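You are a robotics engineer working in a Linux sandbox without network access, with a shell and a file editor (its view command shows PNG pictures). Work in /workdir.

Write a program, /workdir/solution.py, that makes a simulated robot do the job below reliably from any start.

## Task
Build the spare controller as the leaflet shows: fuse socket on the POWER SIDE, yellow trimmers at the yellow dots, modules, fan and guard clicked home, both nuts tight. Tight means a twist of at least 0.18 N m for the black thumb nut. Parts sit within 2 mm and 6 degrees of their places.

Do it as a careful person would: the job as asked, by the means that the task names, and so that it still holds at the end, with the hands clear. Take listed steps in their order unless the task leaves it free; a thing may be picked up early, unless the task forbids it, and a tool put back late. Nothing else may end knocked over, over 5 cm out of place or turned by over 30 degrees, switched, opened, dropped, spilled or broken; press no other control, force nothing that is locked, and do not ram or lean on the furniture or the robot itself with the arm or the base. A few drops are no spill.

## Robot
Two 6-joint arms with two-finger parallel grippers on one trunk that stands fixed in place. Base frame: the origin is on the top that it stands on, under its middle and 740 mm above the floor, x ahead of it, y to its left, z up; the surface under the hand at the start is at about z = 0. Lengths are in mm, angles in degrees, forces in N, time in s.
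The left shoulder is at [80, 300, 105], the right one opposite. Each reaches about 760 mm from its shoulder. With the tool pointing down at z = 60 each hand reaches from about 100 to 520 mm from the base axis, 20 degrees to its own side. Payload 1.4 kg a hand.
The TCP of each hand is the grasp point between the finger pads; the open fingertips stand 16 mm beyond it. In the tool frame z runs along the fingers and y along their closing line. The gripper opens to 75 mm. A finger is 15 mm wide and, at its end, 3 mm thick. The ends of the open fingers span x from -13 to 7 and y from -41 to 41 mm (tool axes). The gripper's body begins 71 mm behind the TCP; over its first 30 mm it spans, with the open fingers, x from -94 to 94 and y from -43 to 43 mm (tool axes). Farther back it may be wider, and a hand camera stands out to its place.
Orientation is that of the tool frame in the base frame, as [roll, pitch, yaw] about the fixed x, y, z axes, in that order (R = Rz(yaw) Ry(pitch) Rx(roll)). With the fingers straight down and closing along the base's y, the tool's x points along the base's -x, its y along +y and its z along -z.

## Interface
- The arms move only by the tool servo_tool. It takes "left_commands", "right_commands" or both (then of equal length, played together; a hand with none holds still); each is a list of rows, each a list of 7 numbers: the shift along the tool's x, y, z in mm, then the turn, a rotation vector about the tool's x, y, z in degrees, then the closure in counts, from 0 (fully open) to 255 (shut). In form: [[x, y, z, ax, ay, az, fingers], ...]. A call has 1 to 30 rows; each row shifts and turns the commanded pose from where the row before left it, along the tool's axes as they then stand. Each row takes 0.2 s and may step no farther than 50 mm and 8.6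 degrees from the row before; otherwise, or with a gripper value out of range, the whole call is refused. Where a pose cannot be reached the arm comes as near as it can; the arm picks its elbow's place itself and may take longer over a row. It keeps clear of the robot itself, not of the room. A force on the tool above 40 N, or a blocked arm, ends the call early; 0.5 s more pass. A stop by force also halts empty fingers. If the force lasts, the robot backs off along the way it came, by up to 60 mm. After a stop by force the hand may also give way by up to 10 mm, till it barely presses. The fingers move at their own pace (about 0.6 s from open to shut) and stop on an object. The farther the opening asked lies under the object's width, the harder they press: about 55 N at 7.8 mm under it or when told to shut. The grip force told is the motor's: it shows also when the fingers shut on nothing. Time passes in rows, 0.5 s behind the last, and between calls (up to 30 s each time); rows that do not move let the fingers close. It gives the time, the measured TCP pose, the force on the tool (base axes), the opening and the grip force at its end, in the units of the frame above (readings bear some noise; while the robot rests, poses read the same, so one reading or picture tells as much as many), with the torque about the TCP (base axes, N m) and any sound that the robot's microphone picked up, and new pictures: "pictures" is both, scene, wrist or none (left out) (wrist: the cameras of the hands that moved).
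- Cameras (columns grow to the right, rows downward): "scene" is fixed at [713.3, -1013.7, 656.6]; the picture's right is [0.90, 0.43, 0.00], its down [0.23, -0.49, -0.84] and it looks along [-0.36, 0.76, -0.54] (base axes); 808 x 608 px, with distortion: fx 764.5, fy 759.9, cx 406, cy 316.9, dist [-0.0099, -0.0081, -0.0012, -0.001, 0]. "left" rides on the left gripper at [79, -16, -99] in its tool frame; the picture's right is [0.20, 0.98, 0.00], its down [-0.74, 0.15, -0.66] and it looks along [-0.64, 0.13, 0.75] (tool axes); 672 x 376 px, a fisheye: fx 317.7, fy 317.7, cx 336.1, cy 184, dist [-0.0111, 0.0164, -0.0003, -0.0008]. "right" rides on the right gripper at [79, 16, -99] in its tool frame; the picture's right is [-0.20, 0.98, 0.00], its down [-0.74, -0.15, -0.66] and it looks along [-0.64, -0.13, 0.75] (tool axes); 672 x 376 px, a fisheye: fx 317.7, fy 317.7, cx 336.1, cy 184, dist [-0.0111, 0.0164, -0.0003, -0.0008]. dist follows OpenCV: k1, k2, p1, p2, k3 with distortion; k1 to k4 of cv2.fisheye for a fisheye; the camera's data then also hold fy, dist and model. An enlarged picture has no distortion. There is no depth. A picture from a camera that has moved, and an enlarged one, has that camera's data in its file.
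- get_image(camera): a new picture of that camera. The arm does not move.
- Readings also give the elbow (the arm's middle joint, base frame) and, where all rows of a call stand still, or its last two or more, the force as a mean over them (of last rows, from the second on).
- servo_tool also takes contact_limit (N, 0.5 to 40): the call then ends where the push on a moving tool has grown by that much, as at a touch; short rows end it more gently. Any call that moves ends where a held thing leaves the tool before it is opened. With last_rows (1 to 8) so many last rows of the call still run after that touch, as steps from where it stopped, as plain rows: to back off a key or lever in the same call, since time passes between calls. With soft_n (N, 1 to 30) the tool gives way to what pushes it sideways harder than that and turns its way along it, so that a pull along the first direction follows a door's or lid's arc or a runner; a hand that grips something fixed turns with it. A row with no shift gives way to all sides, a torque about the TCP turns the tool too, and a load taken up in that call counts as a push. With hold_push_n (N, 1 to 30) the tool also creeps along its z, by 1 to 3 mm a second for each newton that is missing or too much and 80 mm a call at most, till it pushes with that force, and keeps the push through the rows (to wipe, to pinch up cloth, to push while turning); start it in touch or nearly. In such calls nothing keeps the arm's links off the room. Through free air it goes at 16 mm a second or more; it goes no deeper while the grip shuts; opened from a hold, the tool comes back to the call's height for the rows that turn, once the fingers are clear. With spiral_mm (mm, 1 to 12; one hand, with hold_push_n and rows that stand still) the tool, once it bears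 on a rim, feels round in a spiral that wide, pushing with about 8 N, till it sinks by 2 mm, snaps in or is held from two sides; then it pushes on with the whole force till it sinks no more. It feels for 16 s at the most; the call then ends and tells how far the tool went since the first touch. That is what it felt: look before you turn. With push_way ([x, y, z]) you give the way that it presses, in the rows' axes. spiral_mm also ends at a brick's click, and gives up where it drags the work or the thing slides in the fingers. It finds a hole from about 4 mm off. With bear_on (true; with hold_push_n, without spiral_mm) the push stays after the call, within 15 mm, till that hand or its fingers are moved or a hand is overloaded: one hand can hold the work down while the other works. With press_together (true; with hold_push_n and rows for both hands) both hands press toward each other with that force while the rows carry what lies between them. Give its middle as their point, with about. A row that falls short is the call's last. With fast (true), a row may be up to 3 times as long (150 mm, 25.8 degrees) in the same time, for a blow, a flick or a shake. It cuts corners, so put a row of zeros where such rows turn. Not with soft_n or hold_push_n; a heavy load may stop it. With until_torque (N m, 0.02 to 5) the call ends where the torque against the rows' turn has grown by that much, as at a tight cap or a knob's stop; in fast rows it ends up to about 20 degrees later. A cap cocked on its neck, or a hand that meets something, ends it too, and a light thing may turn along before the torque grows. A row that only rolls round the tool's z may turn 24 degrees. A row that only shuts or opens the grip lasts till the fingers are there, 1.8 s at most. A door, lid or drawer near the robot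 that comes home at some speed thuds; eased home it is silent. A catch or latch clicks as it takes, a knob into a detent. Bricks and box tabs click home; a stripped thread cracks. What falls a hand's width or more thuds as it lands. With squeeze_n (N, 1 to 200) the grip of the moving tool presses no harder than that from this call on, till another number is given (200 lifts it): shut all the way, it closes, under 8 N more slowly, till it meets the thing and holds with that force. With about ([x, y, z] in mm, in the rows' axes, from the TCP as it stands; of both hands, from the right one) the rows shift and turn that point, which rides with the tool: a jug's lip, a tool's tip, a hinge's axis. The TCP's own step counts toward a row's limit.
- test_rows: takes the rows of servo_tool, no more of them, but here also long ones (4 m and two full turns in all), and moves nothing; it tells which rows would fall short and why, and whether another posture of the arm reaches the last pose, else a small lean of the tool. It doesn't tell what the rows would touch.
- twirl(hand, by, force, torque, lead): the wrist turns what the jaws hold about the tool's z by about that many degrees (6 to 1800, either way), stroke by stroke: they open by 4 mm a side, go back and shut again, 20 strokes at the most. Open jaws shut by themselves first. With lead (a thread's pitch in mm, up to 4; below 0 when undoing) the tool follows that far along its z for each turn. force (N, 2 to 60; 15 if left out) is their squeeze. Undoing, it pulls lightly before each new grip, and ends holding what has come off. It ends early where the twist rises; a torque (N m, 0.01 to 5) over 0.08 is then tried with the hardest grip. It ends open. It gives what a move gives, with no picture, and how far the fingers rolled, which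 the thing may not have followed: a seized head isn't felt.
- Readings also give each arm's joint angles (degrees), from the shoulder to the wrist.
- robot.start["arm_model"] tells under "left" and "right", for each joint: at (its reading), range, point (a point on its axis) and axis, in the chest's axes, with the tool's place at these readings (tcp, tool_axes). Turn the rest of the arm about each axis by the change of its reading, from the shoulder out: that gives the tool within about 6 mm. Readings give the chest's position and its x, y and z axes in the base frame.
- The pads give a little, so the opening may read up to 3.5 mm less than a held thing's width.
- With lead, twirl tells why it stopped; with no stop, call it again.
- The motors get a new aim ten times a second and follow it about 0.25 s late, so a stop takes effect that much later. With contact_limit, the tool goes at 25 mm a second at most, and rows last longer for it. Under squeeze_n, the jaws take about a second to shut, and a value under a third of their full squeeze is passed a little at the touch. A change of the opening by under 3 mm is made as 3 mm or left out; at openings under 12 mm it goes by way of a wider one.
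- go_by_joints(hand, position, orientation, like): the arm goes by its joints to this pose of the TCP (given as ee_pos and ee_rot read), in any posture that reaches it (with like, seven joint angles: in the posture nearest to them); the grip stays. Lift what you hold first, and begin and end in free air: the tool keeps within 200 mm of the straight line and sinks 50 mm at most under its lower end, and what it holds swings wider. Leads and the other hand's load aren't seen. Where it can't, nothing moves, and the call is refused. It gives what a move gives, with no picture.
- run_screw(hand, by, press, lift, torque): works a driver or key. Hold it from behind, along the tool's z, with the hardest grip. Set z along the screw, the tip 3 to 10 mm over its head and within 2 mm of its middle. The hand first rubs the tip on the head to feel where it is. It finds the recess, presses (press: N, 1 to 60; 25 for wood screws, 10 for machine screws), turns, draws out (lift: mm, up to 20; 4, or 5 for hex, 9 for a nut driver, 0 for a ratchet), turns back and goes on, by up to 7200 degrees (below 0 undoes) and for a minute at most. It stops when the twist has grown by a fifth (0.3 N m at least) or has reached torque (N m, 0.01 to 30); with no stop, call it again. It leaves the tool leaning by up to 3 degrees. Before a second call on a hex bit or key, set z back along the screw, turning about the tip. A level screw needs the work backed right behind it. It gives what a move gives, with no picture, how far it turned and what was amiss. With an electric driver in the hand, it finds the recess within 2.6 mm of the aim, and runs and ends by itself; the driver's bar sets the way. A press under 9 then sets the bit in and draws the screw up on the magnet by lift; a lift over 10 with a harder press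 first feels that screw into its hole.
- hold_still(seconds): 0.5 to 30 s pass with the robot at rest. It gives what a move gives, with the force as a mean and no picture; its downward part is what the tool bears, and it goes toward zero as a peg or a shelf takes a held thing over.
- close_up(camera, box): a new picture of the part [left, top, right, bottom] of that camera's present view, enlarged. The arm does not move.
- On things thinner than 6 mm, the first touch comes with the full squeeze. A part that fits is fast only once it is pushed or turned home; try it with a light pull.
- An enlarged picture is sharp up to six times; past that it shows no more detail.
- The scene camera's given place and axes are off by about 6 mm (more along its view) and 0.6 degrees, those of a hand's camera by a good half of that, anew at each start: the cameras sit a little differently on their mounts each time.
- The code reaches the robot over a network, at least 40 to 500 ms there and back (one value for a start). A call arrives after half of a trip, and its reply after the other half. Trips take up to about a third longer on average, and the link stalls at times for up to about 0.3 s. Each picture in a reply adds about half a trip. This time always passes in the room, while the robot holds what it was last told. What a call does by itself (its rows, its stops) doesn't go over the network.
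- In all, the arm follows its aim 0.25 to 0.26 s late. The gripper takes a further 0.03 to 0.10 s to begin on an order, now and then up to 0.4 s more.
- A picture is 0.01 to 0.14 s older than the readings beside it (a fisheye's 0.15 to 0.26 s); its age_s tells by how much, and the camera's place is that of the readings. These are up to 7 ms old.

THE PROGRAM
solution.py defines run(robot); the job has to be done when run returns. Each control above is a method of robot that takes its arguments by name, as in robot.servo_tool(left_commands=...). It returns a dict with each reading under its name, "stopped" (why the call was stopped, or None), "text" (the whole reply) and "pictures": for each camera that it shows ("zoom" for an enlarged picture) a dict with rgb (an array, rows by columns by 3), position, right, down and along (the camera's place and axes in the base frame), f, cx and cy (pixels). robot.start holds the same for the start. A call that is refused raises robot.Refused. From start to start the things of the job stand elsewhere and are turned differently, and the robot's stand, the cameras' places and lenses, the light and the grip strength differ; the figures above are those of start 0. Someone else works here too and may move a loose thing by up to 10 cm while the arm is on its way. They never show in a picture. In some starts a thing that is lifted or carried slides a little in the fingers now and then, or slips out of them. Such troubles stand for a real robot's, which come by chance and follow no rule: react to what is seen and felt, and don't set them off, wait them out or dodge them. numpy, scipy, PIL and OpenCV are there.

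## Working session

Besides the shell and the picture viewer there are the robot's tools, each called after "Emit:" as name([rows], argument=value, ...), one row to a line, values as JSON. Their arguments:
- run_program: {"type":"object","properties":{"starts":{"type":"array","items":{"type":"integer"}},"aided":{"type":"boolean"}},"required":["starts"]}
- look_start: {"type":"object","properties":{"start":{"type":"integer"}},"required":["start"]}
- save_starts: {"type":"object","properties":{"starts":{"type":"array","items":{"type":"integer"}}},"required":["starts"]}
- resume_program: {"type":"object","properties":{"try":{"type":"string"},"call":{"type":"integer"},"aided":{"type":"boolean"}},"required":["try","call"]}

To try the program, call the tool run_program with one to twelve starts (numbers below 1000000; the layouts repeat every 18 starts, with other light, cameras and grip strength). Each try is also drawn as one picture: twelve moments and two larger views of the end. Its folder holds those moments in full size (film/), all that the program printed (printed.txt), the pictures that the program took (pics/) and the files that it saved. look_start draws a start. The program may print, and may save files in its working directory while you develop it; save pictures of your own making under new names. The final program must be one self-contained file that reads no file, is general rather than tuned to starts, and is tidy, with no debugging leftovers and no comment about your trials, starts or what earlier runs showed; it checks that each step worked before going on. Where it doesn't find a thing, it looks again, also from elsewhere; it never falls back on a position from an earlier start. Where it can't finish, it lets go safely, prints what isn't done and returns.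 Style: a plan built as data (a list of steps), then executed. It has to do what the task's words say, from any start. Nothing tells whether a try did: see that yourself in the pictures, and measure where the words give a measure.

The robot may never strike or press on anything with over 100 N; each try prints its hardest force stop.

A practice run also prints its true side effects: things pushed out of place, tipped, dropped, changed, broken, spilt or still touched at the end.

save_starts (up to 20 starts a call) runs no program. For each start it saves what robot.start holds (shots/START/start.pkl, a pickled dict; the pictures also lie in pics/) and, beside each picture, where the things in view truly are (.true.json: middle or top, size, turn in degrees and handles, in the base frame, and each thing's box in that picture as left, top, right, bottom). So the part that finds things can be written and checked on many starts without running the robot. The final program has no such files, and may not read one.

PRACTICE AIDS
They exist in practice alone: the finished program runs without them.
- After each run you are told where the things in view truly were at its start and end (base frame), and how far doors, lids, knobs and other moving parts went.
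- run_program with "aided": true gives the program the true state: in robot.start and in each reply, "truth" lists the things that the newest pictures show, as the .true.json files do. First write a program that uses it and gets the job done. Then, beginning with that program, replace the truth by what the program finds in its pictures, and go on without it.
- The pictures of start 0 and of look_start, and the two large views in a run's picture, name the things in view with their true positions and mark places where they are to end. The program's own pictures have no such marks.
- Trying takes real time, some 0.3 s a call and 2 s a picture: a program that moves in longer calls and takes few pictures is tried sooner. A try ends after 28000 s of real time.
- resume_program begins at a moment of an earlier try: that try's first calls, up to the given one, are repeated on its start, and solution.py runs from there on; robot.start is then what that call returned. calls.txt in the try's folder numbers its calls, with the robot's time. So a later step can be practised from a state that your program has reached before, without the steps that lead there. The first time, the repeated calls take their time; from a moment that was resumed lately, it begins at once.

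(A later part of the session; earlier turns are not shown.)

```bash
cd /workdir; cat src/d_view.py src/e_arm.py
```

```text
# ---------------------------------------------------------------- pictures

def tones(rgb):
    """Log brightness, redness and blueness."""
    logs = np.log(np.asarray(rgb, np.float32) + 10)
    return np.stack([logs.mean(-1), logs[..., 0] - logs[..., 1], logs[..., 2] - logs[..., 1]], -1)


def grey_tone(rgb):
    """The tone of a grey as bright as the bench, which is the one large brown thing in view."""
    tone = tones(rgb[::4, ::4]).reshape(-1, 3)
    brown = (abs(tone[:, 1] - 0.23) < 0.13) & (abs(tone[:, 2] + 0.3) < 0.15)
    return np.median(tone[brown], 0) + (0, -0.21, 0.25) if brown.mean() > 0.05 else None


def likeness(tone, paint):
    """From 0 to 1, how well tones go with a paint, or each with its own paint."""
    hue, spread, pale, deep, dark, bright = np.moveaxis(np.float32(list(PAINTS.values()))[paint], -1, 0)
    light, red, blue = np.moveaxis(tone, -1, 0)
    cosine, sine = np.cos(np.radians(hue)), np.sin(np.radians(hue))
    along, across = red * cosine + blue * sine, blue * cosine - red * sine
    nearest = np.clip(along, pale, deep)
    miss = (across / (0.035 + np.radians(spread) * abs(nearest))) ** 2 + ((along - nearest) / 0.05) ** 2
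    return (1 + (miss + ((light - np.clip(light, dark, bright)) / 0.15) ** 2) / 6) ** -2


def bench_light(rgb, grey):
    """For every eighth pixel: its brightness over the grey's, and whether it has the bench's hue."""
    tone = tones(rgb[::8, ::8]) - grey
    return tone[..., 0], likeness(tone * (0.2, 1, 1), PAINT["bench"]) > 0.8


def exposed(rgb, grey):
    """A camera's grey at the exposure of this picture, as far as the bench in it tells."""
    light, bench = bench_light(rgb, grey)
    return grey + (np.median(light[bench]) if bench.mean() > 0.1 else 0, 0, 0)


def evenly_lit(rgb, grey):
    """A wide picture without the slow changes of the light on the bench."""
    light, bench = np.float32(bench_light(rgb, grey))
    light = cv2.GaussianBlur(bench * light, (0, 0), 9) / (cv2.GaussianBlur(bench, (0, 0), 9) + 0.02)
    return rgb * cv2.resize(np.exp(-light), rgb.shape[1::-1])[..., None]


def camera_pose(picture):
    frame = pose(picture["position"])
    frame[:3, :3] = Rotation.from_matrix(
        np.c_[picture["right"], picture["down"], picture["along"]]).as_matrix()
    return frame


def lens_matrix(picture, zoom=1.0):
    focal, cx, cy = (picture[name] * zoom for name in ("f", "cx", "cy"))
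    return np.array([[focal, 0, cx - 0.5], [0, focal, cy - 0.5], [0, 0, 1]])


def scene_view(robot, zoom=2.5):
    """The scene camera's whole view, pieced together from enlarged tiles."""
    scene = robot.get_image(camera="scene")["pictures"]["scene"]
    size = np.array(scene["rgb"].shape[1::-1])
    tile, whole = (size * 0.36).astype(int), np.zeros((*(size[::-1] * zoom).astype(int), 3), np.uint8)
    for corner in itertools.product(*np.linspace(0, size - tile, 3).astype(int).T):
        part = robot.close_up(camera="scene", box=np.r_[corner, corner + tile].tolist())["pictures"]["zoom"]
        gain = np.median(scene["rgb"][corner[1]:, corner[0]:][:tile[1], :tile[0]]) / np.median(part["rgb"])
        turn = (inv(camera_pose(scene)) @ camera_pose(part))[:3, :3]
        cv2.warpPerspective(cv2.convertScaleAbs(part["rgb"], alpha=gain),
                            lens_matrix(scene, zoom) @ turn @ inv(lens_matrix(part)), whole.shape[1::-1],
                            whole, cv2.INTER_LINEAR, cv2.BORDER_TRANSPARENT)
    grey = grey_tone(scene["rgb"])
    picture = {name: scene[name] * zoom for name in ("f", "cx", "cy")}
    return View(dict(picture, rgb=evenly_lit(whole, grey)), camera_pose(scene), grey)


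def lookup(image, pixels):
    """Interpolated values of an image at an array of pixel places."""
    flat = np.float32(pixels).reshape(len(pixels), -1, 2)
    values = cv2.remap(image, flat, None, cv2.INTER_LINEAR, borderMode=cv2.BORDER_REPLICATE)
    return values.reshape(pixels.shape[:-1] + image.shape[2:])


def paint_over(image, points, value, margin):
    """Fills the hull of these points, and a margin round it."""
    hull = np.int32(np.round(cv2.convexHull(np.float32(points)) * 16))
    cv2.fillConvexPoly(image, hull, float(value), shift=4)
    if margin >= 0.5:
        cv2.polylines(image, [hull], True, float(value), int(round(2 * margin)), shift=4)


@dataclass
class Fit:
    """A shape's pose in a view, with the shares of its edges and paints that bear it out."""
    pose: np.ndarray
    edges: float = 0.0
    paints: float = 0.0
    shown: float = 0.0
    spread: np.ndarray = None

    @property
    def score(self):
        return self.edges * self.paints


class View:
    """An enlarged picture, free of distortion, and the pose of its camera."""

    def __init__(self, picture, camera, grey, blockers=()):
        self.rgb = np.float32(picture["rgb"])
        self.lens = lens_matrix(picture)
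        self.focal, self.centre = self.lens[0, 0], self.lens[:2, 2]
        self.size = np.array(self.rgb.shape[1::-1])
        self.camera, self.grey, self.blockers = camera, np.float32(grey), list(blockers)
        self.blurs = {}

    @property
    def eye(self):
        return self.camera[:3, 3]

    def blurred(self, width):
        width = round(float(width), 1)
        if width not in self.blurs:
            self.blurs[width] = cv2.GaussianBlur(self.rgb, (0, 0), width)
        return self.blurs[width]

    def tones_at(self, pixels, blur=0.8):
        return tones(lookup(self.blurred(blur), pixels)) - self.grey

    def project(self, points):
        seen = carry(inv(self.camera), points)
        return self.centre + self.focal * seen[..., :2] / np.maximum(seen[..., 2:], 1)

    def rays(self, pixels):
        rays = np.c_[(pixels - self.centre) / self.focal, np.ones(len(pixels))]
        return rays / norm(rays, axis=1)[:, None] @ self.camera[:3, :3].T

    def on_level(self, pixels, height):
        rays = self.rays(np.atleast_2d(pixels))
        return self.eye + rays * ((height - self.eye[2]) / np.minimum(rays[:, 2:], -1e-3))

    def scale(self, point):
        """Pixels to a millimetre at a point."""
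        return self.focal / max(carry(inv(self.camera), point)[2], 1)

    def inside(self, pixels, margin=0):
        return ((pixels >= margin) & (pixels <= self.size - 1 - margin)).all(-1)

    def cast(self, shape, frame, pixels):
        return shape.cast(carry(inv(frame), self.eye), self.rays(pixels) @ frame[:3, :3])

    def hidden(self, pixels, depth):
        """Where a known thing stands nearer than these depths."""
        covered = np.zeros(len(pixels), bool)
        for shape, frame in self.blockers:
            covered |= self.cast(shape, frame, pixels)[0] < depth
        return covered

    def outline(self, shape, frame, samples):
        """Samples of the edges that show: edge, share along it, normal, and the paint each side."""
        eye = carry(inv(frame), self.eye)
        normals = shape.normals[shape.sides]
        facing = (normals * (eye - shape.edges[:, :1])).sum(2) > 0
        sharp = (normals[:, 0] * normals[:, 1]).sum(1) < 0.6
        ends = self.project(carry(frame, shape.edges.reshape(-1, 3))).reshape(-1, 2, 2)
        lengths = norm(ends[:, 1] - ends[:, 0], axis=1)
        lengths *= (facing[:, 0] != facing[:, 1]) | (facing.all(1) & sharp)
        lengths = np.where(lengths > 1.5, np.minimum(lengths, self.size.max()), 0)
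        marks = np.arange(0.5, samples) * lengths.sum() / samples
        edge = np.minimum(np.searchsorted(lengths.cumsum(), marks), len(lengths) - 1)
        share = 1 - (lengths.cumsum()[edge] - marks) / (lengths[edge] + 1e-9)
        share = np.clip(share, 0.06, 0.94)
        points = shape.edges[edge, 0] + share[:, None] * np.diff(shape.edges[edge], axis=1)[:, 0]
        pixels, depth = self.project(carry(frame, points)), norm(points - eye, axis=1)
        along = (ends[edge, 1] - ends[edge, 0]) / (lengths[edge, None] + 1e-9)
        across = along[:, ::-1] * (1, -1)
        depths, faces = zip(*(self.cast(shape, frame, pixels + side * across) for side in (-0.3, 0.3)))
        slack = 0.25 + 2.5 / self.scale(carry(frame, shape.middle))
        shows = abs(np.minimum(*depths) - depth) < slack
        beside = [self.cast(shape, frame, pixels + side * across) for side in (-2.0, 2.0)]
        paints = np.array([np.where(face < 0, ANY, shape.paints[face]) for _, face in beside]).T
        bend = (shape.normals[faces[0]] * shape.normals[faces[1]]).sum(1)
        step = abs(np.minimum(depths[0], 1e5) - np.minimum(depths[1], 1e5))
        shows &= (paints[:, 0] != paints[:, 1]) | (bend < 0.6) | (step > 2 * slack)
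        clear = shows & self.inside(pixels, 3)
        for side in (-3.0, 3.0):
            clear[clear] = ~self.hidden((pixels + side * across)[clear], depth[clear])
        return edge[clear], share[clear], across[clear], paints[clear], clear.sum() / max(shows.sum(), 1)

    def find_edges(self, pixels, across, paints, reach):
        """Along each normal: how far off the likeliest edge lies, and how much it counts."""
        stride = max(1.0, round(reach / 8))
        steps = np.arange(-np.ceil(reach / stride) - 3, np.ceil(reach / stride) + 4) * stride
        lines = pixels[:, None] + steps[:, None] * across[:, None]
        along = 1.5 * stride * across[:, None, ::-1] * (1, -1)
        image = self.blurred(0.7 * stride)
        colours = sum(lookup(image, lines + side * along) for side in (-1, 0, 1)) / 3
        slope = norm(colours[:, 2:] - colours[:, :-2], axis=2) / (colours[:, 1:-1].mean(2) + 40)
        strength = slope[:, 2:-2]
        peak = (strength >= slope[:, 1:-3]) & (strength > slope[:, 3:-1]) & (strength > 0.03)
        tone = tones(colours) - self.grey
        merit = peak * strength / (strength + 0.12) * np.exp(-0.7 * (steps[3:-3] / reach) ** 2)
        differ = paints[:, :1] != paints[:, 1:]
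        for side, (own, far) in enumerate(((tone[:, 1:-5], tone[:, 5:-1]), (tone[:, 5:-1], tone[:, 1:-5]))):
            paint = paints[:, side, None]
            good, other = likeness(own, paint), likeness(far, paint)
            merit *= np.where(paint == ANY, 1, (0.15 + good) * (1 - 0.7 * differ * other))
        rows, best = np.arange(len(pixels)), merit.argmax(1)
        before, at, after = (slope[rows, best + k] for k in (1, 2, 3))
        fine = np.clip(0.5 * (before - after) / np.minimum(before - 2 * at + after, -1e-6), -0.5, 0.5)
        weight = (merit[rows, best] > 0) * at / (at + 0.12) * np.where(differ[:, 0], 1.0, 0.35)
        return steps[3 + best] + fine * stride, weight

    def refine(self, shape, guess, spread, reach, samples=900, axes=np.eye(4)):
        """Fits the shape's edges, within reach (mm) of a guess with this spread (mm, degrees)."""
        pivot = pose(shape.middle)
        axes = np.kron(np.eye(2), axes[:3, :3])
        prior = axes / np.repeat(spread, 6 // len(spread)) ** 2 @ axes.T
        frame, hessian = guess, prior
        reach = float(np.clip(reach * self.scale(carry(guess, shape.middle)), 3, 48))
        for reach in [reach] + [r for r in (32, 16, 8, 4) if r < reach] + [3, 3]:
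            edge, share, across, paints, shown = self.outline(shape, frame, samples)
            if len(edge) < 15:
                return Fit(guess)
            points = shape.edge_points(edge, share, carry(inv(frame), self.eye))
            pixels = self.project(carry(frame, points))
            gap, weight = self.find_edges(pixels, across, paints, reach)
            found = pixels + gap[:, None] * across
            planes = np.cross(self.rays(found), self.rays(found + across[:, ::-1] * (1, -1)))
            planes /= norm(planes, axis=1)[:, None]
            for tolerance in np.array([0.6, 0.35, 0.25, 0.25]) * reach:
                world = carry(frame, points)
                levers = planes * (self.focal / carry(inv(self.camera), world)[:, 2:])
                miss = ((world - self.eye) * levers).sum(1)
                rates = np.c_[levers, np.radians(np.cross(world - carry(frame, shape.middle), levers))]
                trust = weight / (1 + (miss / tolerance) ** 2) ** 2 * 60 / len(edge) / tolerance ** 2
                hessian = rates.T * trust @ rates + prior
                pull = prior @ offset(frame @ pivot, guess @ pivot) - rates.T @ (trust * miss)
                frame = nudged(frame @ pivot, np.linalg.solve(hessian, pull)) @ inv(pivot)
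        worth = np.where(paints[:, 0] != paints[:, 1], 1.0, 0.2)
        allowed = max(1.2, 0.25 * self.scale(carry(frame, shape.middle)))
        edges = np.average((abs(miss) < allowed) * np.minimum(weight / worth / 0.45, 1), weights=worth)
        return Fit(frame, edges, self.agreement(shape, frame), shown, inv(hessian))

    def agreement(self, shape, frame):
        """How well the shape's paints show where this pose puts them."""
        corners = self.project(carry(frame, shape.corners))
        low, high = np.clip([corners.min(0), corners.max(0)], 0, self.size - 1)
        pixels = np.stack(np.meshgrid(*np.linspace(low, high, 44).T), -1).reshape(-1, 2)
        depth, face = self.cast(shape, frame, pixels)
        shows = (face >= 0) & (shape.paints[face] != ANY)
        shows[shows] = ~self.hidden(pixels[shows], depth[shows])
        if shows.sum() < 10:
            return 0.0
        paints = shape.paints[face[shows]]
        good = np.minimum(1.5 * likeness(self.tones_at(pixels[shows]), paints), 1)
        return np.average(good, weights=np.bincount(paints)[paints] ** -0.5)

    def search(self, shape, guesses, reach, cells=26):
        """Slides the shape's painted image over the picture; gives the shifted guesses, best first."""
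        middle = carry(guesses[0], shape.middle)
        cell = 2 * shape.radius * self.scale(middle) / cells
        half, slide = cells // 2 + 3, int(np.ceil(reach * self.scale(middle) / cell))
        steps = np.arange(-half - slide, half + slide + 1) * cell
        field_ = self.project(middle) + np.stack(np.meshgrid(steps, steps), -1)
        tone = self.tones_at(field_, max(0.5, 0.25 * cell))
        flat = field_.reshape(-1, 2)
        known = self.inside(flat) & ~self.hidden(flat, norm(middle - self.eye) - shape.radius / 3)
        known = known.reshape(tone.shape[:2])
        paints = np.setdiff1d(shape.paints, ANY)
        maps = {paint: np.float32(known * (np.minimum(1.5 * likeness(tone, paint), 1) - 0.4))
                for paint in paints}
        own = np.max([maps[paint] for paint in paints], 0)
        window = field_[slide:len(steps) - slide, slide:len(steps) - slide] - self.project(middle)
        results = []
        for guess in guesses:
            anchor = carry(guess, shape.middle)
            face = self.cast(shape, guess, window.reshape(-1, 2) + self.project(anchor))[1]
            drawn = np.where(face < 0, -1, shape.paints[face]).reshape(window.shape[:2])
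            halo = np.float32(cv2.dilate(np.uint8(drawn >= 0), np.ones((5, 5))) & (drawn < 0))
            score = -0.4 * cv2.matchTemplate(own, halo / max(halo.sum(), 1), cv2.TM_CCORR)
            areas = {paint: (drawn == paint).sum() for paint in paints}
            total = sum(area ** 0.5 for area in areas.values())
            for paint, area in areas.items():
                if area:
                    mask = np.float32((drawn == paint) / area ** 0.5 / total)
                    score += cv2.matchTemplate(maps[paint], mask, cv2.TM_CCORR)
            row, column = np.unravel_index(score.argmax(), score.shape)
            spot = self.on_level(field_[row + half, column + half], anchor[2])[0]
            results.append((score[row, column], moved(guess, spot - anchor)))
        return sorted(results, key=lambda result: -result[0])

    def locate(self, kind, guesses, reach, spread, keep=8, apart=20):
        """The best fit of a part that lies within reach of one of these guesses."""
        starts = []
        for score, start in self.search(kind.shape, guesses, reach):
            if score > 0.1 and len(starts) < keep and all(kind.apart(start, other) > apart for other in starts):
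                starts.append(start)
        fits = [self.refine(kind.shape, start, spread, 1.5 + kind.shape.radius / 10, 300) for start in starts]
        best = max(fits, key=lambda fit: fit.score, default=Fit(guesses[0]))
        return self.refine(kind.shape, best.pose, spread, 1 + kind.shape.radius / 30) if fits else best

    def covered(self, paints=None, margin=3.0):
        """The pixels that known things take up, or those of their solids that have these paints."""
        mask = np.zeros(self.rgb.shape[:2], np.uint8)
        for shape, frame in self.blockers:
            for solid in shape.solids:
                corners = carry(frame, np.r_[solid.foot, solid.top])
                depth = carry(inv(self.camera), corners)[:, 2] - 40
                if (paints is None or solid.paint in paints) and depth.max() > 0:
                    cuts = [a + (b - a) * s / (s - t) for a, s in zip(corners[depth > 0], depth[depth > 0])
                            for b, t in zip(corners[depth < 0], depth[depth < 0])]
                    pixels = self.project(np.array([*corners[depth > 0], *cuts]))
                    paint_over(mask, pixels, 1, min(margin * self.focal / (depth.max() + 40), 40))
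        return mask > 0

    @cached_property
    def tone(self):
        return tones(self.blurred(0.8)) - self.grey

    @cached_property
    def bench(self):
        return likeness(self.tone, PAINT["bench"])

    def seeds(self, kind):
        """The pixels at the middle of such patches of the kind's paint as no known thing explains."""
        alike = "other", kind.key, {"green": "board", "white": "metal"}.get(kind.key)
        mask = likeness(self.tone, PAINT[kind.key]) > np.maximum(self.bench, 0.5)
        mask = np.uint8(mask & ~self.covered(alike))
        mask = cv2.morphologyEx(mask, cv2.MORPH_CLOSE, np.ones((7, 7)))
        _, _, boxes, middles = cv2.connectedComponentsWithStats(mask)
        sizes = [area / (self.scale(point) * kind.shape.radius) ** 2
                 for area, point in zip(boxes[:, 4], self.on_level(middles, 0))]
        return [middles[i] for i in np.argsort(sizes)[::-1] if i and 0.025 < sizes[i] < 6]


# ---------------------------------------------------------------- arms

# Joints: turn, shoulder, elbow, wrist pitch, wrist side, roll; the axis of each and the link before it.
AXES = (2, 1, 1, 1, 0, 2)
LINKS = ((0, 0, 0), (20, 0, 105), (0, 0, 264), (-60, 0, 245), (0, 0, 74), (0, 0, 0))
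TOOL = pose((44, 0, 166.3))
LOWEST, HIGHEST = np.array([-140, -86, 4, -86, -86, -117.0]), np.array([140, 116, 172, 87, 86, 117.0])
SAG = np.array([0, 0.15, 0.08, 0, 0, 0])
FRICTION = np.array([0.17, 0.65, 0.38, 0.22, 0.27, 0.25])
FULL_OPENING = 75.0
FOLDED, PARKED = np.array([0, -20, 60, 85, 0, 0.0]), np.array([135, 0, 55, 85, 0, 0.0])
FINGER_TIP = np.array([0.55, 0, 16])
# Sections of a finger: z, then its span in x and, from the opening outward, in y.
FINGER = ((16, -4.7, 5.8, 0.06, 2.8), (-11, -31.8, 6.1, 0.6, 7.4), (-26, -50, 6.6, 1.6, 13.2),
          (-46, -93, 7.2, 2.9, 23), (-66, -93, 8, 3, 31))


def turning(axis, angles):
    """A stack of turns about one of the three axes."""
    frames = np.tile(np.eye(4), np.shape(angles) + (1, 1))
    i, j = (axis + 1) % 3, (axis + 2) % 3
    frames[..., i, i] = frames[..., j, j] = np.cos(np.radians(angles))
    frames[..., j, i] = np.sin(np.radians(angles))
    frames[..., i, j] = -frames[..., j, i]
    return frames


def fingers(opening):
    solids = []
    for side in both(1):
        rings = [box((x0, x1), sorted((side * (opening / 2 + y0), side * (opening / 2 + y1))), (z, z), "black").top
                 for z, x0, x1, y0, y1 in FINGER]
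        solids += [Solid(foot, top, "black") for top, foot in zip(rings, rings[1:])]
    return solids


def hand_body(side):
    """Plate, motor and camera, in the tool frame."""
    camera = box(span(11.5), span(15, -16 * side), span(11.5), "other")
    return [box((-94, 8), span(43), (-85, -58), "other"), box((-92, -72), span(15), (-102, -80), "other"),
            rod(-44, 0, 33, (-200, -80), "other", 8), box((-15, 85), span(12, -8 * side), (-118, -103), "other"),
            shifted(pose((89, 0, -101), (0, 45, 0)), camera)]


ARM_LINKS = [Shape(solids) for solids in (
    [rod(0, 0, 48, (0, 140), "other", 8)], [box(span(40), span(42), (-40, 300), "other")],
    [box((-92, 40), span(44), (-40, 70), "other"), box((-92, -28), span(34), (0, 280), "other")],
    [box((-48, 40), span(44), (-40, 110), "other")], [box(span(42), span(38), (-36, 60), "other")])]
STAND = Shape([
    rod(0, 0, 54, (0, 45), "other"), rod(0, 0, 42, (0, 140), "other", 8),
    shifted(pose((0, 0, 90), (0, -17, 0)), rod(0, 0, 28, (0, 480), "other", 8)),
    box((-200, -75), span(80), (520, 630), "other"),
    *[box(span(37, 60), span(101, y), (0, 3), "other") for y in both(300)]])


class Trouble(Exception):
    """An action did not go as planned."""


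class Arm:
    """One arm. Its joints and poses are the true ones, as far as its trim is known."""

    def __init__(self, robot, name):
        self.robot, self.name, self.side = robot, name, 1 if name == "left" else -1
        self.foot = np.array([60.0, 300.0 * self.side, 0.0])
        self.reply, self.lens = robot.start, robot.start["pictures"][name]
        self.trim = np.zeros(6)
        self.mount = self.given_mount = inv(self.read_pose) @ camera_pose(self.lens)
        self.grey = grey_tone(self.lens["rgb"])
        self.parked = PARKED * (self.side, 1, 1, 1, 1, 1)
        self.command, self.closure, self.calibrated = None, 0, False
        self.held, self.hold = None, None       # the thing in the hand, and its pose in the tool frame

    def frames(self, joints):
        """The frames of the six links and the tool, for joints or a stack of them."""
        frames = [pose(self.foot)]
        for axis, link, angles in zip(AXES, LINKS, np.moveaxis(joints, -1, 0)):
            frames.append(frames[-1] @ pose(link) @ turning(axis, angles))
        return frames[1:] + [frames[-1] @ TOOL]

    def tool_at(self, joints):
        return self.frames(joints)[-1]

    def solve(self, tools):
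        """The joints for a tool pose or a stack of them; not numbers where the arm is too short."""
        wrist = (tools @ inv(TOOL))[..., :3, 3] - self.foot - 105 * UP
        turn = np.degrees(np.arctan2(wrist[..., 1], wrist[..., 0]))
        tools = turning(2, -turn) @ tools
        side = -np.degrees(np.arcsin(np.clip(tools[..., 1, 2], -1, 1)))
        pitch = np.arctan2(tools[..., 0, 2], tools[..., 2, 2]) % (2 * np.pi)
        out = norm(wrist[..., :2], axis=-1) - 20 - 74 * np.sin(pitch)
        up = wrist[..., 2] - 74 * np.cos(pitch)
        upper, fore = 264, np.hypot(60, 245)
        cosine = (out ** 2 + up ** 2 - upper ** 2 - fore ** 2) / (2 * upper * fore)
        bend = np.arccos(np.where(abs(cosine) < 0.985, cosine, np.nan))
        shoulder = np.degrees(np.arctan2(out, up) - np.arctan2(fore * np.sin(bend), upper + fore * cosine))
        elbow, pitch = np.degrees(bend + np.arctan2(60, 245)), np.degrees(pitch)
        rolled = turning(0, -side) @ turning(1, -pitch) @ tools
        roll = np.degrees(np.arctan2(rolled[..., 1, 0], rolled[..., 0, 0]))
        return np.stack([turn, shoulder, elbow, pitch - shoulder - elbow, side, roll], -1)

    def leeway(self, joints):
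        """How far the nearest joint is from its end; below 0 where the pose is out of reach."""
        joints = joints - self.trim
        return np.nan_to_num(np.minimum(joints - LOWEST, HIGHEST - joints).min(-1), nan=-99)

    def bodies(self, joints):
        """The shapes that make up the arm, with their poses."""
        frames = self.frames(joints)
        return [*zip(ARM_LINKS, frames), (Shape(hand_body(self.side) + fingers(self.opening)), frames[-1])]

    def rise(self, joints, height):
        """Joints on a way up from these: straight up where the arm can, else by the shoulder."""
        path = [joints]
        steps = int(np.ceil(height / 8))
        for _ in range(steps):
            tool = self.tool_at(path[-1])
            straight = self.solve(moved(tool, height / steps * UP))
            lever = norm(tool[:2, 3] - self.foot[:2]) - 20
            swung = path[-1] - (0, np.degrees(height / steps / lever), 0, 0, 0, 0)
            easy = self.leeway(straight) > 1 and abs(straight - path[-1]).max() < 7
            path.append(straight if easy else swung)
        return path

    def read(self, name):
        return self.reply[f"{self.name}_{name}"]

    @property
    def read_pose(self):
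        frame = pose(self.read("ee_pos"))
        frame[:3, :3] = Rotation.from_euler("xyz", self.read("ee_rot"), degrees=True).as_matrix()
        return frame

    @property
    def read_joints(self):
        return self.solve(self.read_pose)

    @property
    def joints(self):
        return self.read_joints + self.trim

    @property
    def tool(self):
        return self.tool_at(self.joints)

    @property
    def opening(self):
        return self.read("gripper_width")

    def relax(self):
        """Sets the command to where the arm is, which ends any push."""
        self.command = self.read_joints
        self.reply = self.robot.go_by_joints(hand=self.name, position=self.read("ee_pos"),
                                             orientation=self.read("ee_rot"), like=self.read("joint angles"))

    def send(self, steps, **options):
        rows = [[*map(float, step), self.closure] for step in steps]
        self.reply = self.robot.servo_tool(**{f"{self.name}_commands": rows}, **options)
        ended = bool(self.reply["stopped"]) or "out of reach" in self.reply["text"]
        if ended or "hold_push_n" in options:
            self.command = None
        return not ended

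    def lead(self, command, way):
        """What to add to a command, so that joints that go this way overcome their friction."""
        lag = command - self.read_joints + SAG
        moving = np.sign(way) * np.maximum(np.sign(way) * lag, 0.85 * FRICTION)
        share = np.clip(abs(way) / 0.08 - 0.5, 0, 1)
        return share * np.clip(moving, -1.3 * FRICTION, 1.3 * FRICTION) + (1 - share) * lag - SAG

    def follow(self, path, stride=45.0, **options):
        """Goes through these joints by rows no longer than the stride; False if the call ended early."""
        if self.command is None:
            self.relax()
        path = [self.read_joints] + [joints - self.trim for joints in path]
        commands = [joints + self.lead(self.command, joints - last) for last, joints in zip(path, path[1:])]
        rows = []
        for command in commands:
            for count in itertools.count(1):
                tools = self.tool_at(np.linspace(self.command, command, count + 1))
                steps = np.array([np.r_[step[:3, 3], turn_of(step)] for step in inv(tools[:-1]) @ tools[1:]])
                if norm(steps[:, :3], axis=1).max() <= stride and norm(steps[:, 3:], axis=1).max() <= 8.4:
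                    break
            rows += list(steps)
            self.command = command
        return all(self.send(rows[first:first + 30], **options) for first in range(0, len(rows), 30))

    def settle(self, joints, within=0.5, tries=3):
        """Creeps up on these joints until the tool is within so many mm of where they put it."""
        for _ in range(tries):
            miss = offset(self.tool, self.tool_at(joints))
            if norm(miss[:3]) < within and norm(miss[3:]) < within:
                return
            if not self.follow([joints], stride=max(norm(miss[:3]) / 2, 3)):
                raise Trouble("the hand met something")

    def open_to(self, opening, now=True):
        self.closure = int(np.clip(round(255 * (1 - opening / FULL_OPENING)), 0, 255))
        if now:
            self.send([np.zeros(6)])

    def view(self, point, radius):
        """An enlarged picture from the hand's camera of what lies within a radius of a point."""
        seen = carry(inv(self.tool @ self.mount), point)
        angle = np.arctan2(norm(seen[:2]), seen[2])
        bent = angle * np.polyval([*self.lens["dist"][::-1], 1], angle ** 2)
        middle = (self.lens["cx"], self.lens["cy"]) + self.lens["f"] * bent * seen[:2] / (norm(seen[:2]) + 1e-9)
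        size = np.array(self.lens["rgb"].shape[1::-1])
        half = int(np.clip(self.lens["f"] * np.arctan(radius / norm(seen)), 45, size[1] / 2))
        middle = np.clip(middle, half, size - half).astype(int)
        frame = np.r_[middle - half, middle + half].tolist()
        picture = self.robot.close_up(camera=self.name, box=frame)["pictures"]["zoom"]
        camera = self.tool @ self.mount @ inv(self.read_pose @ self.given_mount) @ camera_pose(picture)
        return View(picture, camera, exposed(picture["rgb"], self.grey))

    def find_mount(self):
        """Corrects the place of the hand's camera by where it sees the fingertips."""
        view, tool = self.view(self.tool[:3, 3], 60), self.tool
        view.size[1] = min(view.size[1], view.project(carry(tool, [(6, 45, -30), (6, -45, -30)]))[:, 1].min())
        shape = Shape(fingers(self.opening))
        starts = [tool @ pose(shift) for shift in np.r_[np.zeros((1, 3)), 4 * np.eye(3), -4 * np.eye(3)]]
        first = max((view.refine(shape, start, (4, 0.3), 5, 300) for start in starts), key=lambda fit: fit.score)
        fit = view.refine(shape, placed(tool, first.pose[:3, 3]), (2.5, 0.3), 1.5)
        DEV("mount", view, [(shape, fit)], offset(np.eye(4), inv(tool) @ fit.pose))
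        if fit.score > 0.4:
            self.mount = inv(fit.pose) @ tool @ self.mount
        return fit.score > 0.4
```

```bash
cd /workdir; cat src/f_bench.py src/g_calibration.py src/h_plan.py
```

```text
# ---------------------------------------------------------------- the bench

MAP_CORNER, MAP_SIZE = np.array([-500, -1000]), (1500, 2000)
CLUTTER_HEIGHT = 22


@dataclass(eq=False)
class Thing:
    kind: Kind
    pose: np.ndarray
    error: float = 4.0      # how far off its pose may be
    seated: bool = False

    @property
    def middle(self):
        return carry(self.pose, self.kind.shape.middle)

    @property
    def foot(self):
        return carry(self.pose, self.kind.shape.corners)[:, 2].min()


def on_map(grid, points):
    cells = np.clip(np.round(points[..., :2] - MAP_CORNER).astype(int), 0, np.array(MAP_SIZE) - 1)
    return grid[cells[..., 1], cells[..., 0]]


class Bench:
    """What is known of the things on the bench, and of the room that they leave."""

    def __init__(self, arms):
        self.arms, self.things = arms, []
        self.seen, self.bare = np.zeros((2, *MAP_SIZE[::-1]), bool)

    def all(self, name):
        return [thing for thing in self.things if thing.kind.name == name]

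    def one(self, name):
        return self.all(name)[0]

    def lacks(self, name):
        return KINDS[name].count - len(self.all(name))

    def fixtures(self):
        return [(STAND, np.eye(4))] + [(BACKDROP, leaflet.pose) for leaflet in self.all("leaflet")]

    def blockers(self, *but):
        things = [(thing.kind.shape, thing.pose) for thing in self.things if thing not in but]
        return self.fixtures() + things + [body for arm in self.arms for body in arm.bodies(arm.joints)]

    def level(self, point, *but):
        """The height of what is known to lie under a point."""
        eye = np.r_[point[:2], 100]
        depths = [thing.kind.shape.cast(carry(inv(thing.pose), eye), -thing.pose[None, 2, :3])[0][0]
                  for thing in self.things if thing not in but]
        return 100 - min(depths + [100])

    def heights(self, arm, *but):
        """A map of the heights that this arm's hand has to clear."""
        others = [body for other in self.arms for body in other.bodies(other.parked)[:1 if other is arm else None]]
        bodies = [(shape, frame, 5.0) for shape, frame in self.fixtures() + others]
        bodies += [(thing.kind.shape, thing.pose, thing.error) for thing in self.things
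                   if thing not in but and thing.kind.name != "leaflet"]
        solids = [(carry(frame, np.r_[solid.foot, solid.top]), margin)
                  for shape, frame, margin in bodies for solid in shape.solids]
        grid = np.float32(self.seen & ~self.bare) * CLUTTER_HEIGHT
        layer = np.zeros_like(grid)
        for corners, margin in sorted(solids, key=lambda solid: solid[0][:, 2].max()):
            paint_over(layer, corners[:, :2] - MAP_CORNER, corners[:, 2].max(), margin)
        return np.maximum(grid, layer)

    def chart(self, view):
        """Notes where the view shows bare bench, and where something unknown."""
        view.blockers = self.blockers()
        ground = inv(view.camera) @ pose((*MAP_CORNER, 4))
        seen, bare = (cv2.warpPerspective(np.uint8(mask), view.lens @ ground[:3, [0, 1, 3]], MAP_SIZE,
                                          flags=cv2.WARP_INVERSE_MAP | cv2.INTER_NEAREST)
                      for mask in (~view.covered(margin=8), view.bench > 0.5))
        ahead = np.add.outer(ground[2, 1] * np.arange(MAP_SIZE[1]), ground[2, 0] * np.arange(MAP_SIZE[0]))
        seen = (seen > 0) & (ahead + ground[2, 3] > 0)
        odd = cv2.morphologyEx(np.uint8(seen & (bare == 0)), cv2.MORPH_OPEN, np.ones((7, 7)))
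        self.seen |= seen
        self.bare[seen] = odd[seen] == 0

    def within_station(self, point):
        bases = self.all("base")
        return not bases or norm(point[:2] - bases[0].middle[:2]) < 560

    def spot(self, view, name, error=4.0):
        """Adds such things of a kind as are lacking and show in the view."""
        kind, fits = KINDS[name], []
        if not self.lacks(name):
            return
        view.blockers = self.blockers()
        radius = kind.shape.radius
        give = 1 if radius < 30 or name in ("base", "board") else 0.03
        spread = (radius / 2, radius / 2, give * (1.5 + radius / 25), 3 * give, 3 * give, 15)
        for pixel in view.seeds(kind)[:12]:
            level = self.level(view.on_level(pixel, 12)[0]) if radius < 45 else 0
            point = view.on_level(pixel, level + 10)[0]
            if self.within_station(point):
                guesses = [kind.resting(attitude, point, level) for attitude in kind.attitudes(15 - 7.5 * (radius > 45))]
                fits.append(view.locate(kind, guesses, 0.8 * radius, spread))
        for fit in sorted(fits, key=lambda fit: -fit.score * fit.shown ** 0.5):
            thing = Thing(kind, fit.pose, error)
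            taken = any(norm(other.middle - thing.middle) < 0.6 * radius for other in self.things
                        if 0.5 < other.kind.shape.radius / radius < 2)
            if fit.score * fit.shown ** 0.5 > 0.4 and fit.shown > 0.5 and self.lacks(name) and not taken:
                self.things.append(thing)
                DEV("spot " + name, view, [(kind.shape, fit)], quiet=True)

    def spot_leaflet(self, view):
        """The leaflet leans somewhere along a long side of the base."""
        view.blockers = self.blockers()
        base = self.one("base")
        level = pose(base.middle * (1, 1, 0), (0, 0, heading(base.pose[:3, 0])))
        guesses = [level @ turn @ pose((x, y, 0)) for turn in base.kind.turns
                   for x in (-50, 0, 50) for y in range(160, 320, 30)]
        fit = max((view.refine(LEAFLET, guess, (30, 30, 0.1, 0.1, 0.1, 8), 25, 150) for guess in guesses),
                  key=lambda fit: fit.score * fit.shown ** 0.5)
        if fit.score > 0.2:
            self.things.append(Thing(KINDS["leaflet"], fit.pose))


# ---------------------------------------------------------------- calibration

class Calibration:
    """Finds the arms' trims, the scene camera's error and the base's place from sightings of the base."""
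    SPREAD = np.r_[[1, 1.5, 1.5, 3, 3, 3] * 2, [7] * 3, [0.4] * 3, 50, 50, 10]

    def __init__(self, arms, scene_camera, base_pose):
        self.arms, self.given, self.sightings = arms, scene_camera, []
        self.prior = np.r_[np.zeros(18), base_pose[:2, 3], heading(base_pose[:3, 0])]
        self.state = self.prior

    def observer(self, state, arm=None, joints=None):
        """The pose of an arm's tool or else of the scene camera."""
        if arm is None:
            return nudged(self.given, state[12:18])
        return arm.tool_at(joints + state[6 * self.arms.index(arm):][:6])

    @staticmethod
    def base(state):
        return pose((*state[18:20], 0), (0, 0, state[20]))

    def misses(self, state):
        misses = [(state - self.prior) / self.SPREAD]
        for arm, joints, seen, weights in self.sightings:
            frame = self.observer(state, arm, joints) @ seen
            misses.append(weights @ min((offset(frame @ turn, self.base(state)) for turn in KINDS["base"].turns),
                                        key=lambda miss: norm(miss[3:])))
        return np.concatenate(misses)

    def add(self, view, fit, arm=None):
        seen = inv(arm.tool if arm else view.camera) @ fit.pose
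        slack = np.diag([0.5 + 0.002 * norm(fit.pose[:3, 3] - view.eye)] * 3 + [0.25] * 3) ** 2
        self.sightings.append((arm, arm and arm.read_joints, seen, inv(np.linalg.cholesky(fit.spread + slack))))
        self.state = least_squares(self.misses, self.state, x_scale=self.SPREAD, loss="soft_l1", f_scale=2).x
        for number, each in enumerate(self.arms):
            each.trim = self.state[6 * number:][:6]


# ---------------------------------------------------------------- grips and routes

GRIP_STEP = 3
GAP, TIGHT_GAP = 4.0, 1.6       # between an open finger and the part: as a rule, and where room is short


@cache
def hand_skin(side, opening):
    """Points on the hand, their normals, and the height by which each has to clear things."""
    near = Shape([solid for solid in fingers(opening) if solid.top[0, 2] > 0])
    far = Shape([solid for solid in fingers(opening) if solid.top[0, 2] < 0] + hand_body(side))
    points, normals = map(np.concatenate, zip(near.skin(3), far.skin(7)))
    return points, normals, 0.7 + 0.02 * norm(points - (0, 0, 16), axis=1)


@cache
def crate(kind, margin):
    """Points on the box round a part, and their normals."""
    corners = kind.shape.corners
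    return Shape([box(*zip(corners.min(0) - margin, corners.max(0) + margin), "any")]).skin(6)


@dataclass
class Grip:
    """The tool's pose in a part's frame, and the part's width between the fingers."""
    pose: np.ndarray
    width: float
    clean: bool = True      # whether the fingers meet the part nowhere but on the pinch


@cache
def grips_on(kind):
    """For each pinch and either way round, a full circle of grips about the closing line."""
    grips = []
    for pinch, flip in itertools.product(kind.pinches, (1, -1)):
        window = np.array([pinch.x, pinch.y, pinch.z], float)
        middle, half, axis = window.mean(1), np.ptp(window, axis=1) / 2, np.eye(3)[pinch.axis]
        width = 2 * half[pinch.axis]
        skin = np.r_[hand_skin(1, round(width + 1, 1))[0], hand_skin(1, round(width + 2 * GAP))[0]]
        skin = skin[norm(skin, axis=1) < 2 * kind.shape.radius + 16]
        for angle in range(0, 360, GRIP_STEP):
            way = carry(spin(*axis * angle), np.roll(axis, 1))
            frame = np.eye(4)
            frame[:3, :3] = np.c_[np.cross(flip * axis, way), flip * axis, way]
            tip = middle + np.clip(2.5 * way, -1, 1) * (half - 5.25 * abs(frame[:3, 0]))
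            frame = placed(frame, tip) @ pose(-FINGER_TIP)
            points = carry(frame, skin)
            points = points[norm(points - kind.shape.middle, axis=1) < kind.shape.radius, None]
            inside = (points > kind.shape.bounds[:, 0]) & (points < kind.shape.bounds[:, 1])
            grips.append(Grip(frame, width, not inside.all(2).any()))
    return grips


def tilt_of(tools):
    return np.degrees(np.arccos(np.clip(-tools[..., 2, 2], -1, 1)))


@dataclass
class Room:
    """The room that one arm has for one part."""
    arm: Arm
    heights: np.ndarray

    def clearance(self, frames, points, normals, slack=0.0):
        """How far the points stay over everything, in each of these frames."""
        low = (normals @ frames[:, 2, :3].T).min(1) < -0.03
        world = carry(np.float32(frames), points[low])
        return (world[..., 2] - on_map(self.heights, world) - np.broadcast_to(slack, low.shape)[low]).min(1)

    def costs(self, tools, opening, headroom=0.0):
        """What it costs to come down to each of these tool poses; endless where the arm cannot."""
        leeway = self.arm.leeway(self.arm.solve(tools))
        if headroom:
            leeway = np.minimum(leeway, self.arm.leeway(self.arm.solve(moved(tools, headroom * UP))) + 2)
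        costs, able = np.full(len(tools), np.inf), leeway > 3
        if able.any():
            clear = self.clearance(tools[able], *hand_skin(self.arm.side, round(opening)))
            cost = 0.02 * np.maximum(15 - leeway[able], 0) + 0.002 * tilt_of(tools[able])
            costs[able] = np.where(clear > 0, cost, np.inf)
        return costs

    def table(self, frames, grips, gap, headroom=0.0):
        """The costs of all grips on a part in each of these frames, which differ only in place and yaw."""
        costs = np.full((len(frames), len(grips)), np.inf)
        for number, grip in enumerate(grips):
            tool = frames[0] @ grip.pose
            if abs(tool[2, 1]) < 0.6 and tilt_of(tool) < 62:
                costs[:, number] = self.costs(frames @ grip.pose, grip.width + 2 * gap, headroom)
        return costs


@dataclass
class Goal:
    """Where a part is to go, and how it may be held on the way down to there."""
    poses: list
    headroom: float = 0.0
    tilt: float = 6.0

    def costs(self, room, grips):
        """For each of the poses and each grip."""
        costs = []
        for frame in self.poses:
            tilts = tilt_of(frame @ np.array([grip.pose for grip in grips]))
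            cost = room.table(frame[None], grips, TIGHT_GAP, self.headroom)[0]
            costs.append(np.where(tilts <= self.tilt, cost + 0.01 * tilts, np.inf))
        return np.array(costs)


class Route:
    """The cheapest chain of grips and stopovers that takes a thing to its goal."""

    def __init__(self, bench, thing, goal, random, stops=120):
        self.kind, self.goal = thing.kind, goal
        self.rooms = [Room(arm, bench.heights(arm, thing)) for arm in bench.arms]
        grips = grips_on(self.kind)
        unclean = np.where([grip.clean for grip in grips], 0, np.inf)
        self.stops = self.find_stops(bench, thing, random, stops)
        tables = [np.stack([room.table(frames, grips, GAP) for room in self.rooms], 1) for frames in self.stops]
        picks = np.concatenate(tables) + unclean + 1
        drops = np.concatenate([self.with_leans(tables[0])] + tables[1:]) + unclean
        places = np.concatenate(self.stops)[:, :2, 3]
        detours = sum(norm(places - end[:2, 3], axis=1) for end in [thing.pose] + goal.poses[:1]) / 2000
        values = np.array([goal.costs(room, grips).min(0, initial=np.inf) for room in self.rooms]) \
            if goal.poses else np.full(picks.shape[1:], np.inf)
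        for _ in range(3):
            self.worth = (picks + values).min((1, 2)) + detours if goal.poses else detours
            values = np.minimum(values, (drops + self.worth[:, None, None]).min(0))
        self.cost = np.inf
        for skew, gap, extra in ((0, GAP, 0), (0, TIGHT_GAP, 0.6), (15, 6, 1), (-15, 6, 1), (30, 8, 2), (-30, 8, 2)):
            if extra < self.cost - values.min() - 1:
                turn = pose(thing.middle) @ spin(z=skew) @ pose(-thing.middle)
                totals = np.array([room.table((turn @ thing.pose)[None], grips, gap)[0] for room in self.rooms])
                totals += values + unclean + extra + 1
                arm, grip = np.unravel_index(totals.argmin(), totals.shape)
                if totals.min() < self.cost:
                    self.cost, self.room, self.gap = totals.min(), self.rooms[arm], gap
                    self.grip = Grip(inv(thing.pose) @ turn @ thing.pose @ grips[grip].pose, grips[grip].width)

    def find_stops(self, bench, thing, random, count):
        """For each rest of the part, poses on bare bench."""
        taken = ~bench.bare | (np.minimum(*(room.heights for room in self.rooms)) > 0)
        space = cv2.distanceTransform(np.uint8(~taken), cv2.DIST_L2, 3)
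        points = bench.one("base").middle[:2] + random.uniform(-420, 420, (60 * count, 2))
        size = np.ptp(self.kind.shape.corners, axis=0)
        points = points[on_map(space, points) > max(size[1] / 2 + 10, 30)][:10 * count]
        stops = []
        for rest in self.kind.rests:
            frames = turning(2, random.uniform(0, 360, len(points))) @ self.kind.resting(rest, np.zeros(2))
            frames[:, :2, 3] += points
            frames = frames[~on_map(taken, carry(frames, crate(self.kind, 10)[0][::5])).any(1)]
            stops.append(frames[random.permutation(len(frames))[:count]])
        return [frames for frames in stops if len(frames)]

    def with_leans(self, costs):
        """A part that is let go with a lean needs only the room of the grip that is so much steeper."""
        circles = costs.reshape(costs.shape[:2] + (-1, 360 // GRIP_STEP))
        steps = int(self.kind.lean // GRIP_STEP)
        return np.min([np.roll(circles, step, -1) + 0.4 * (step / max(steps, 1)) ** 2
                       for step in range(-steps, steps + 1)], 0).reshape(costs.shape)
```

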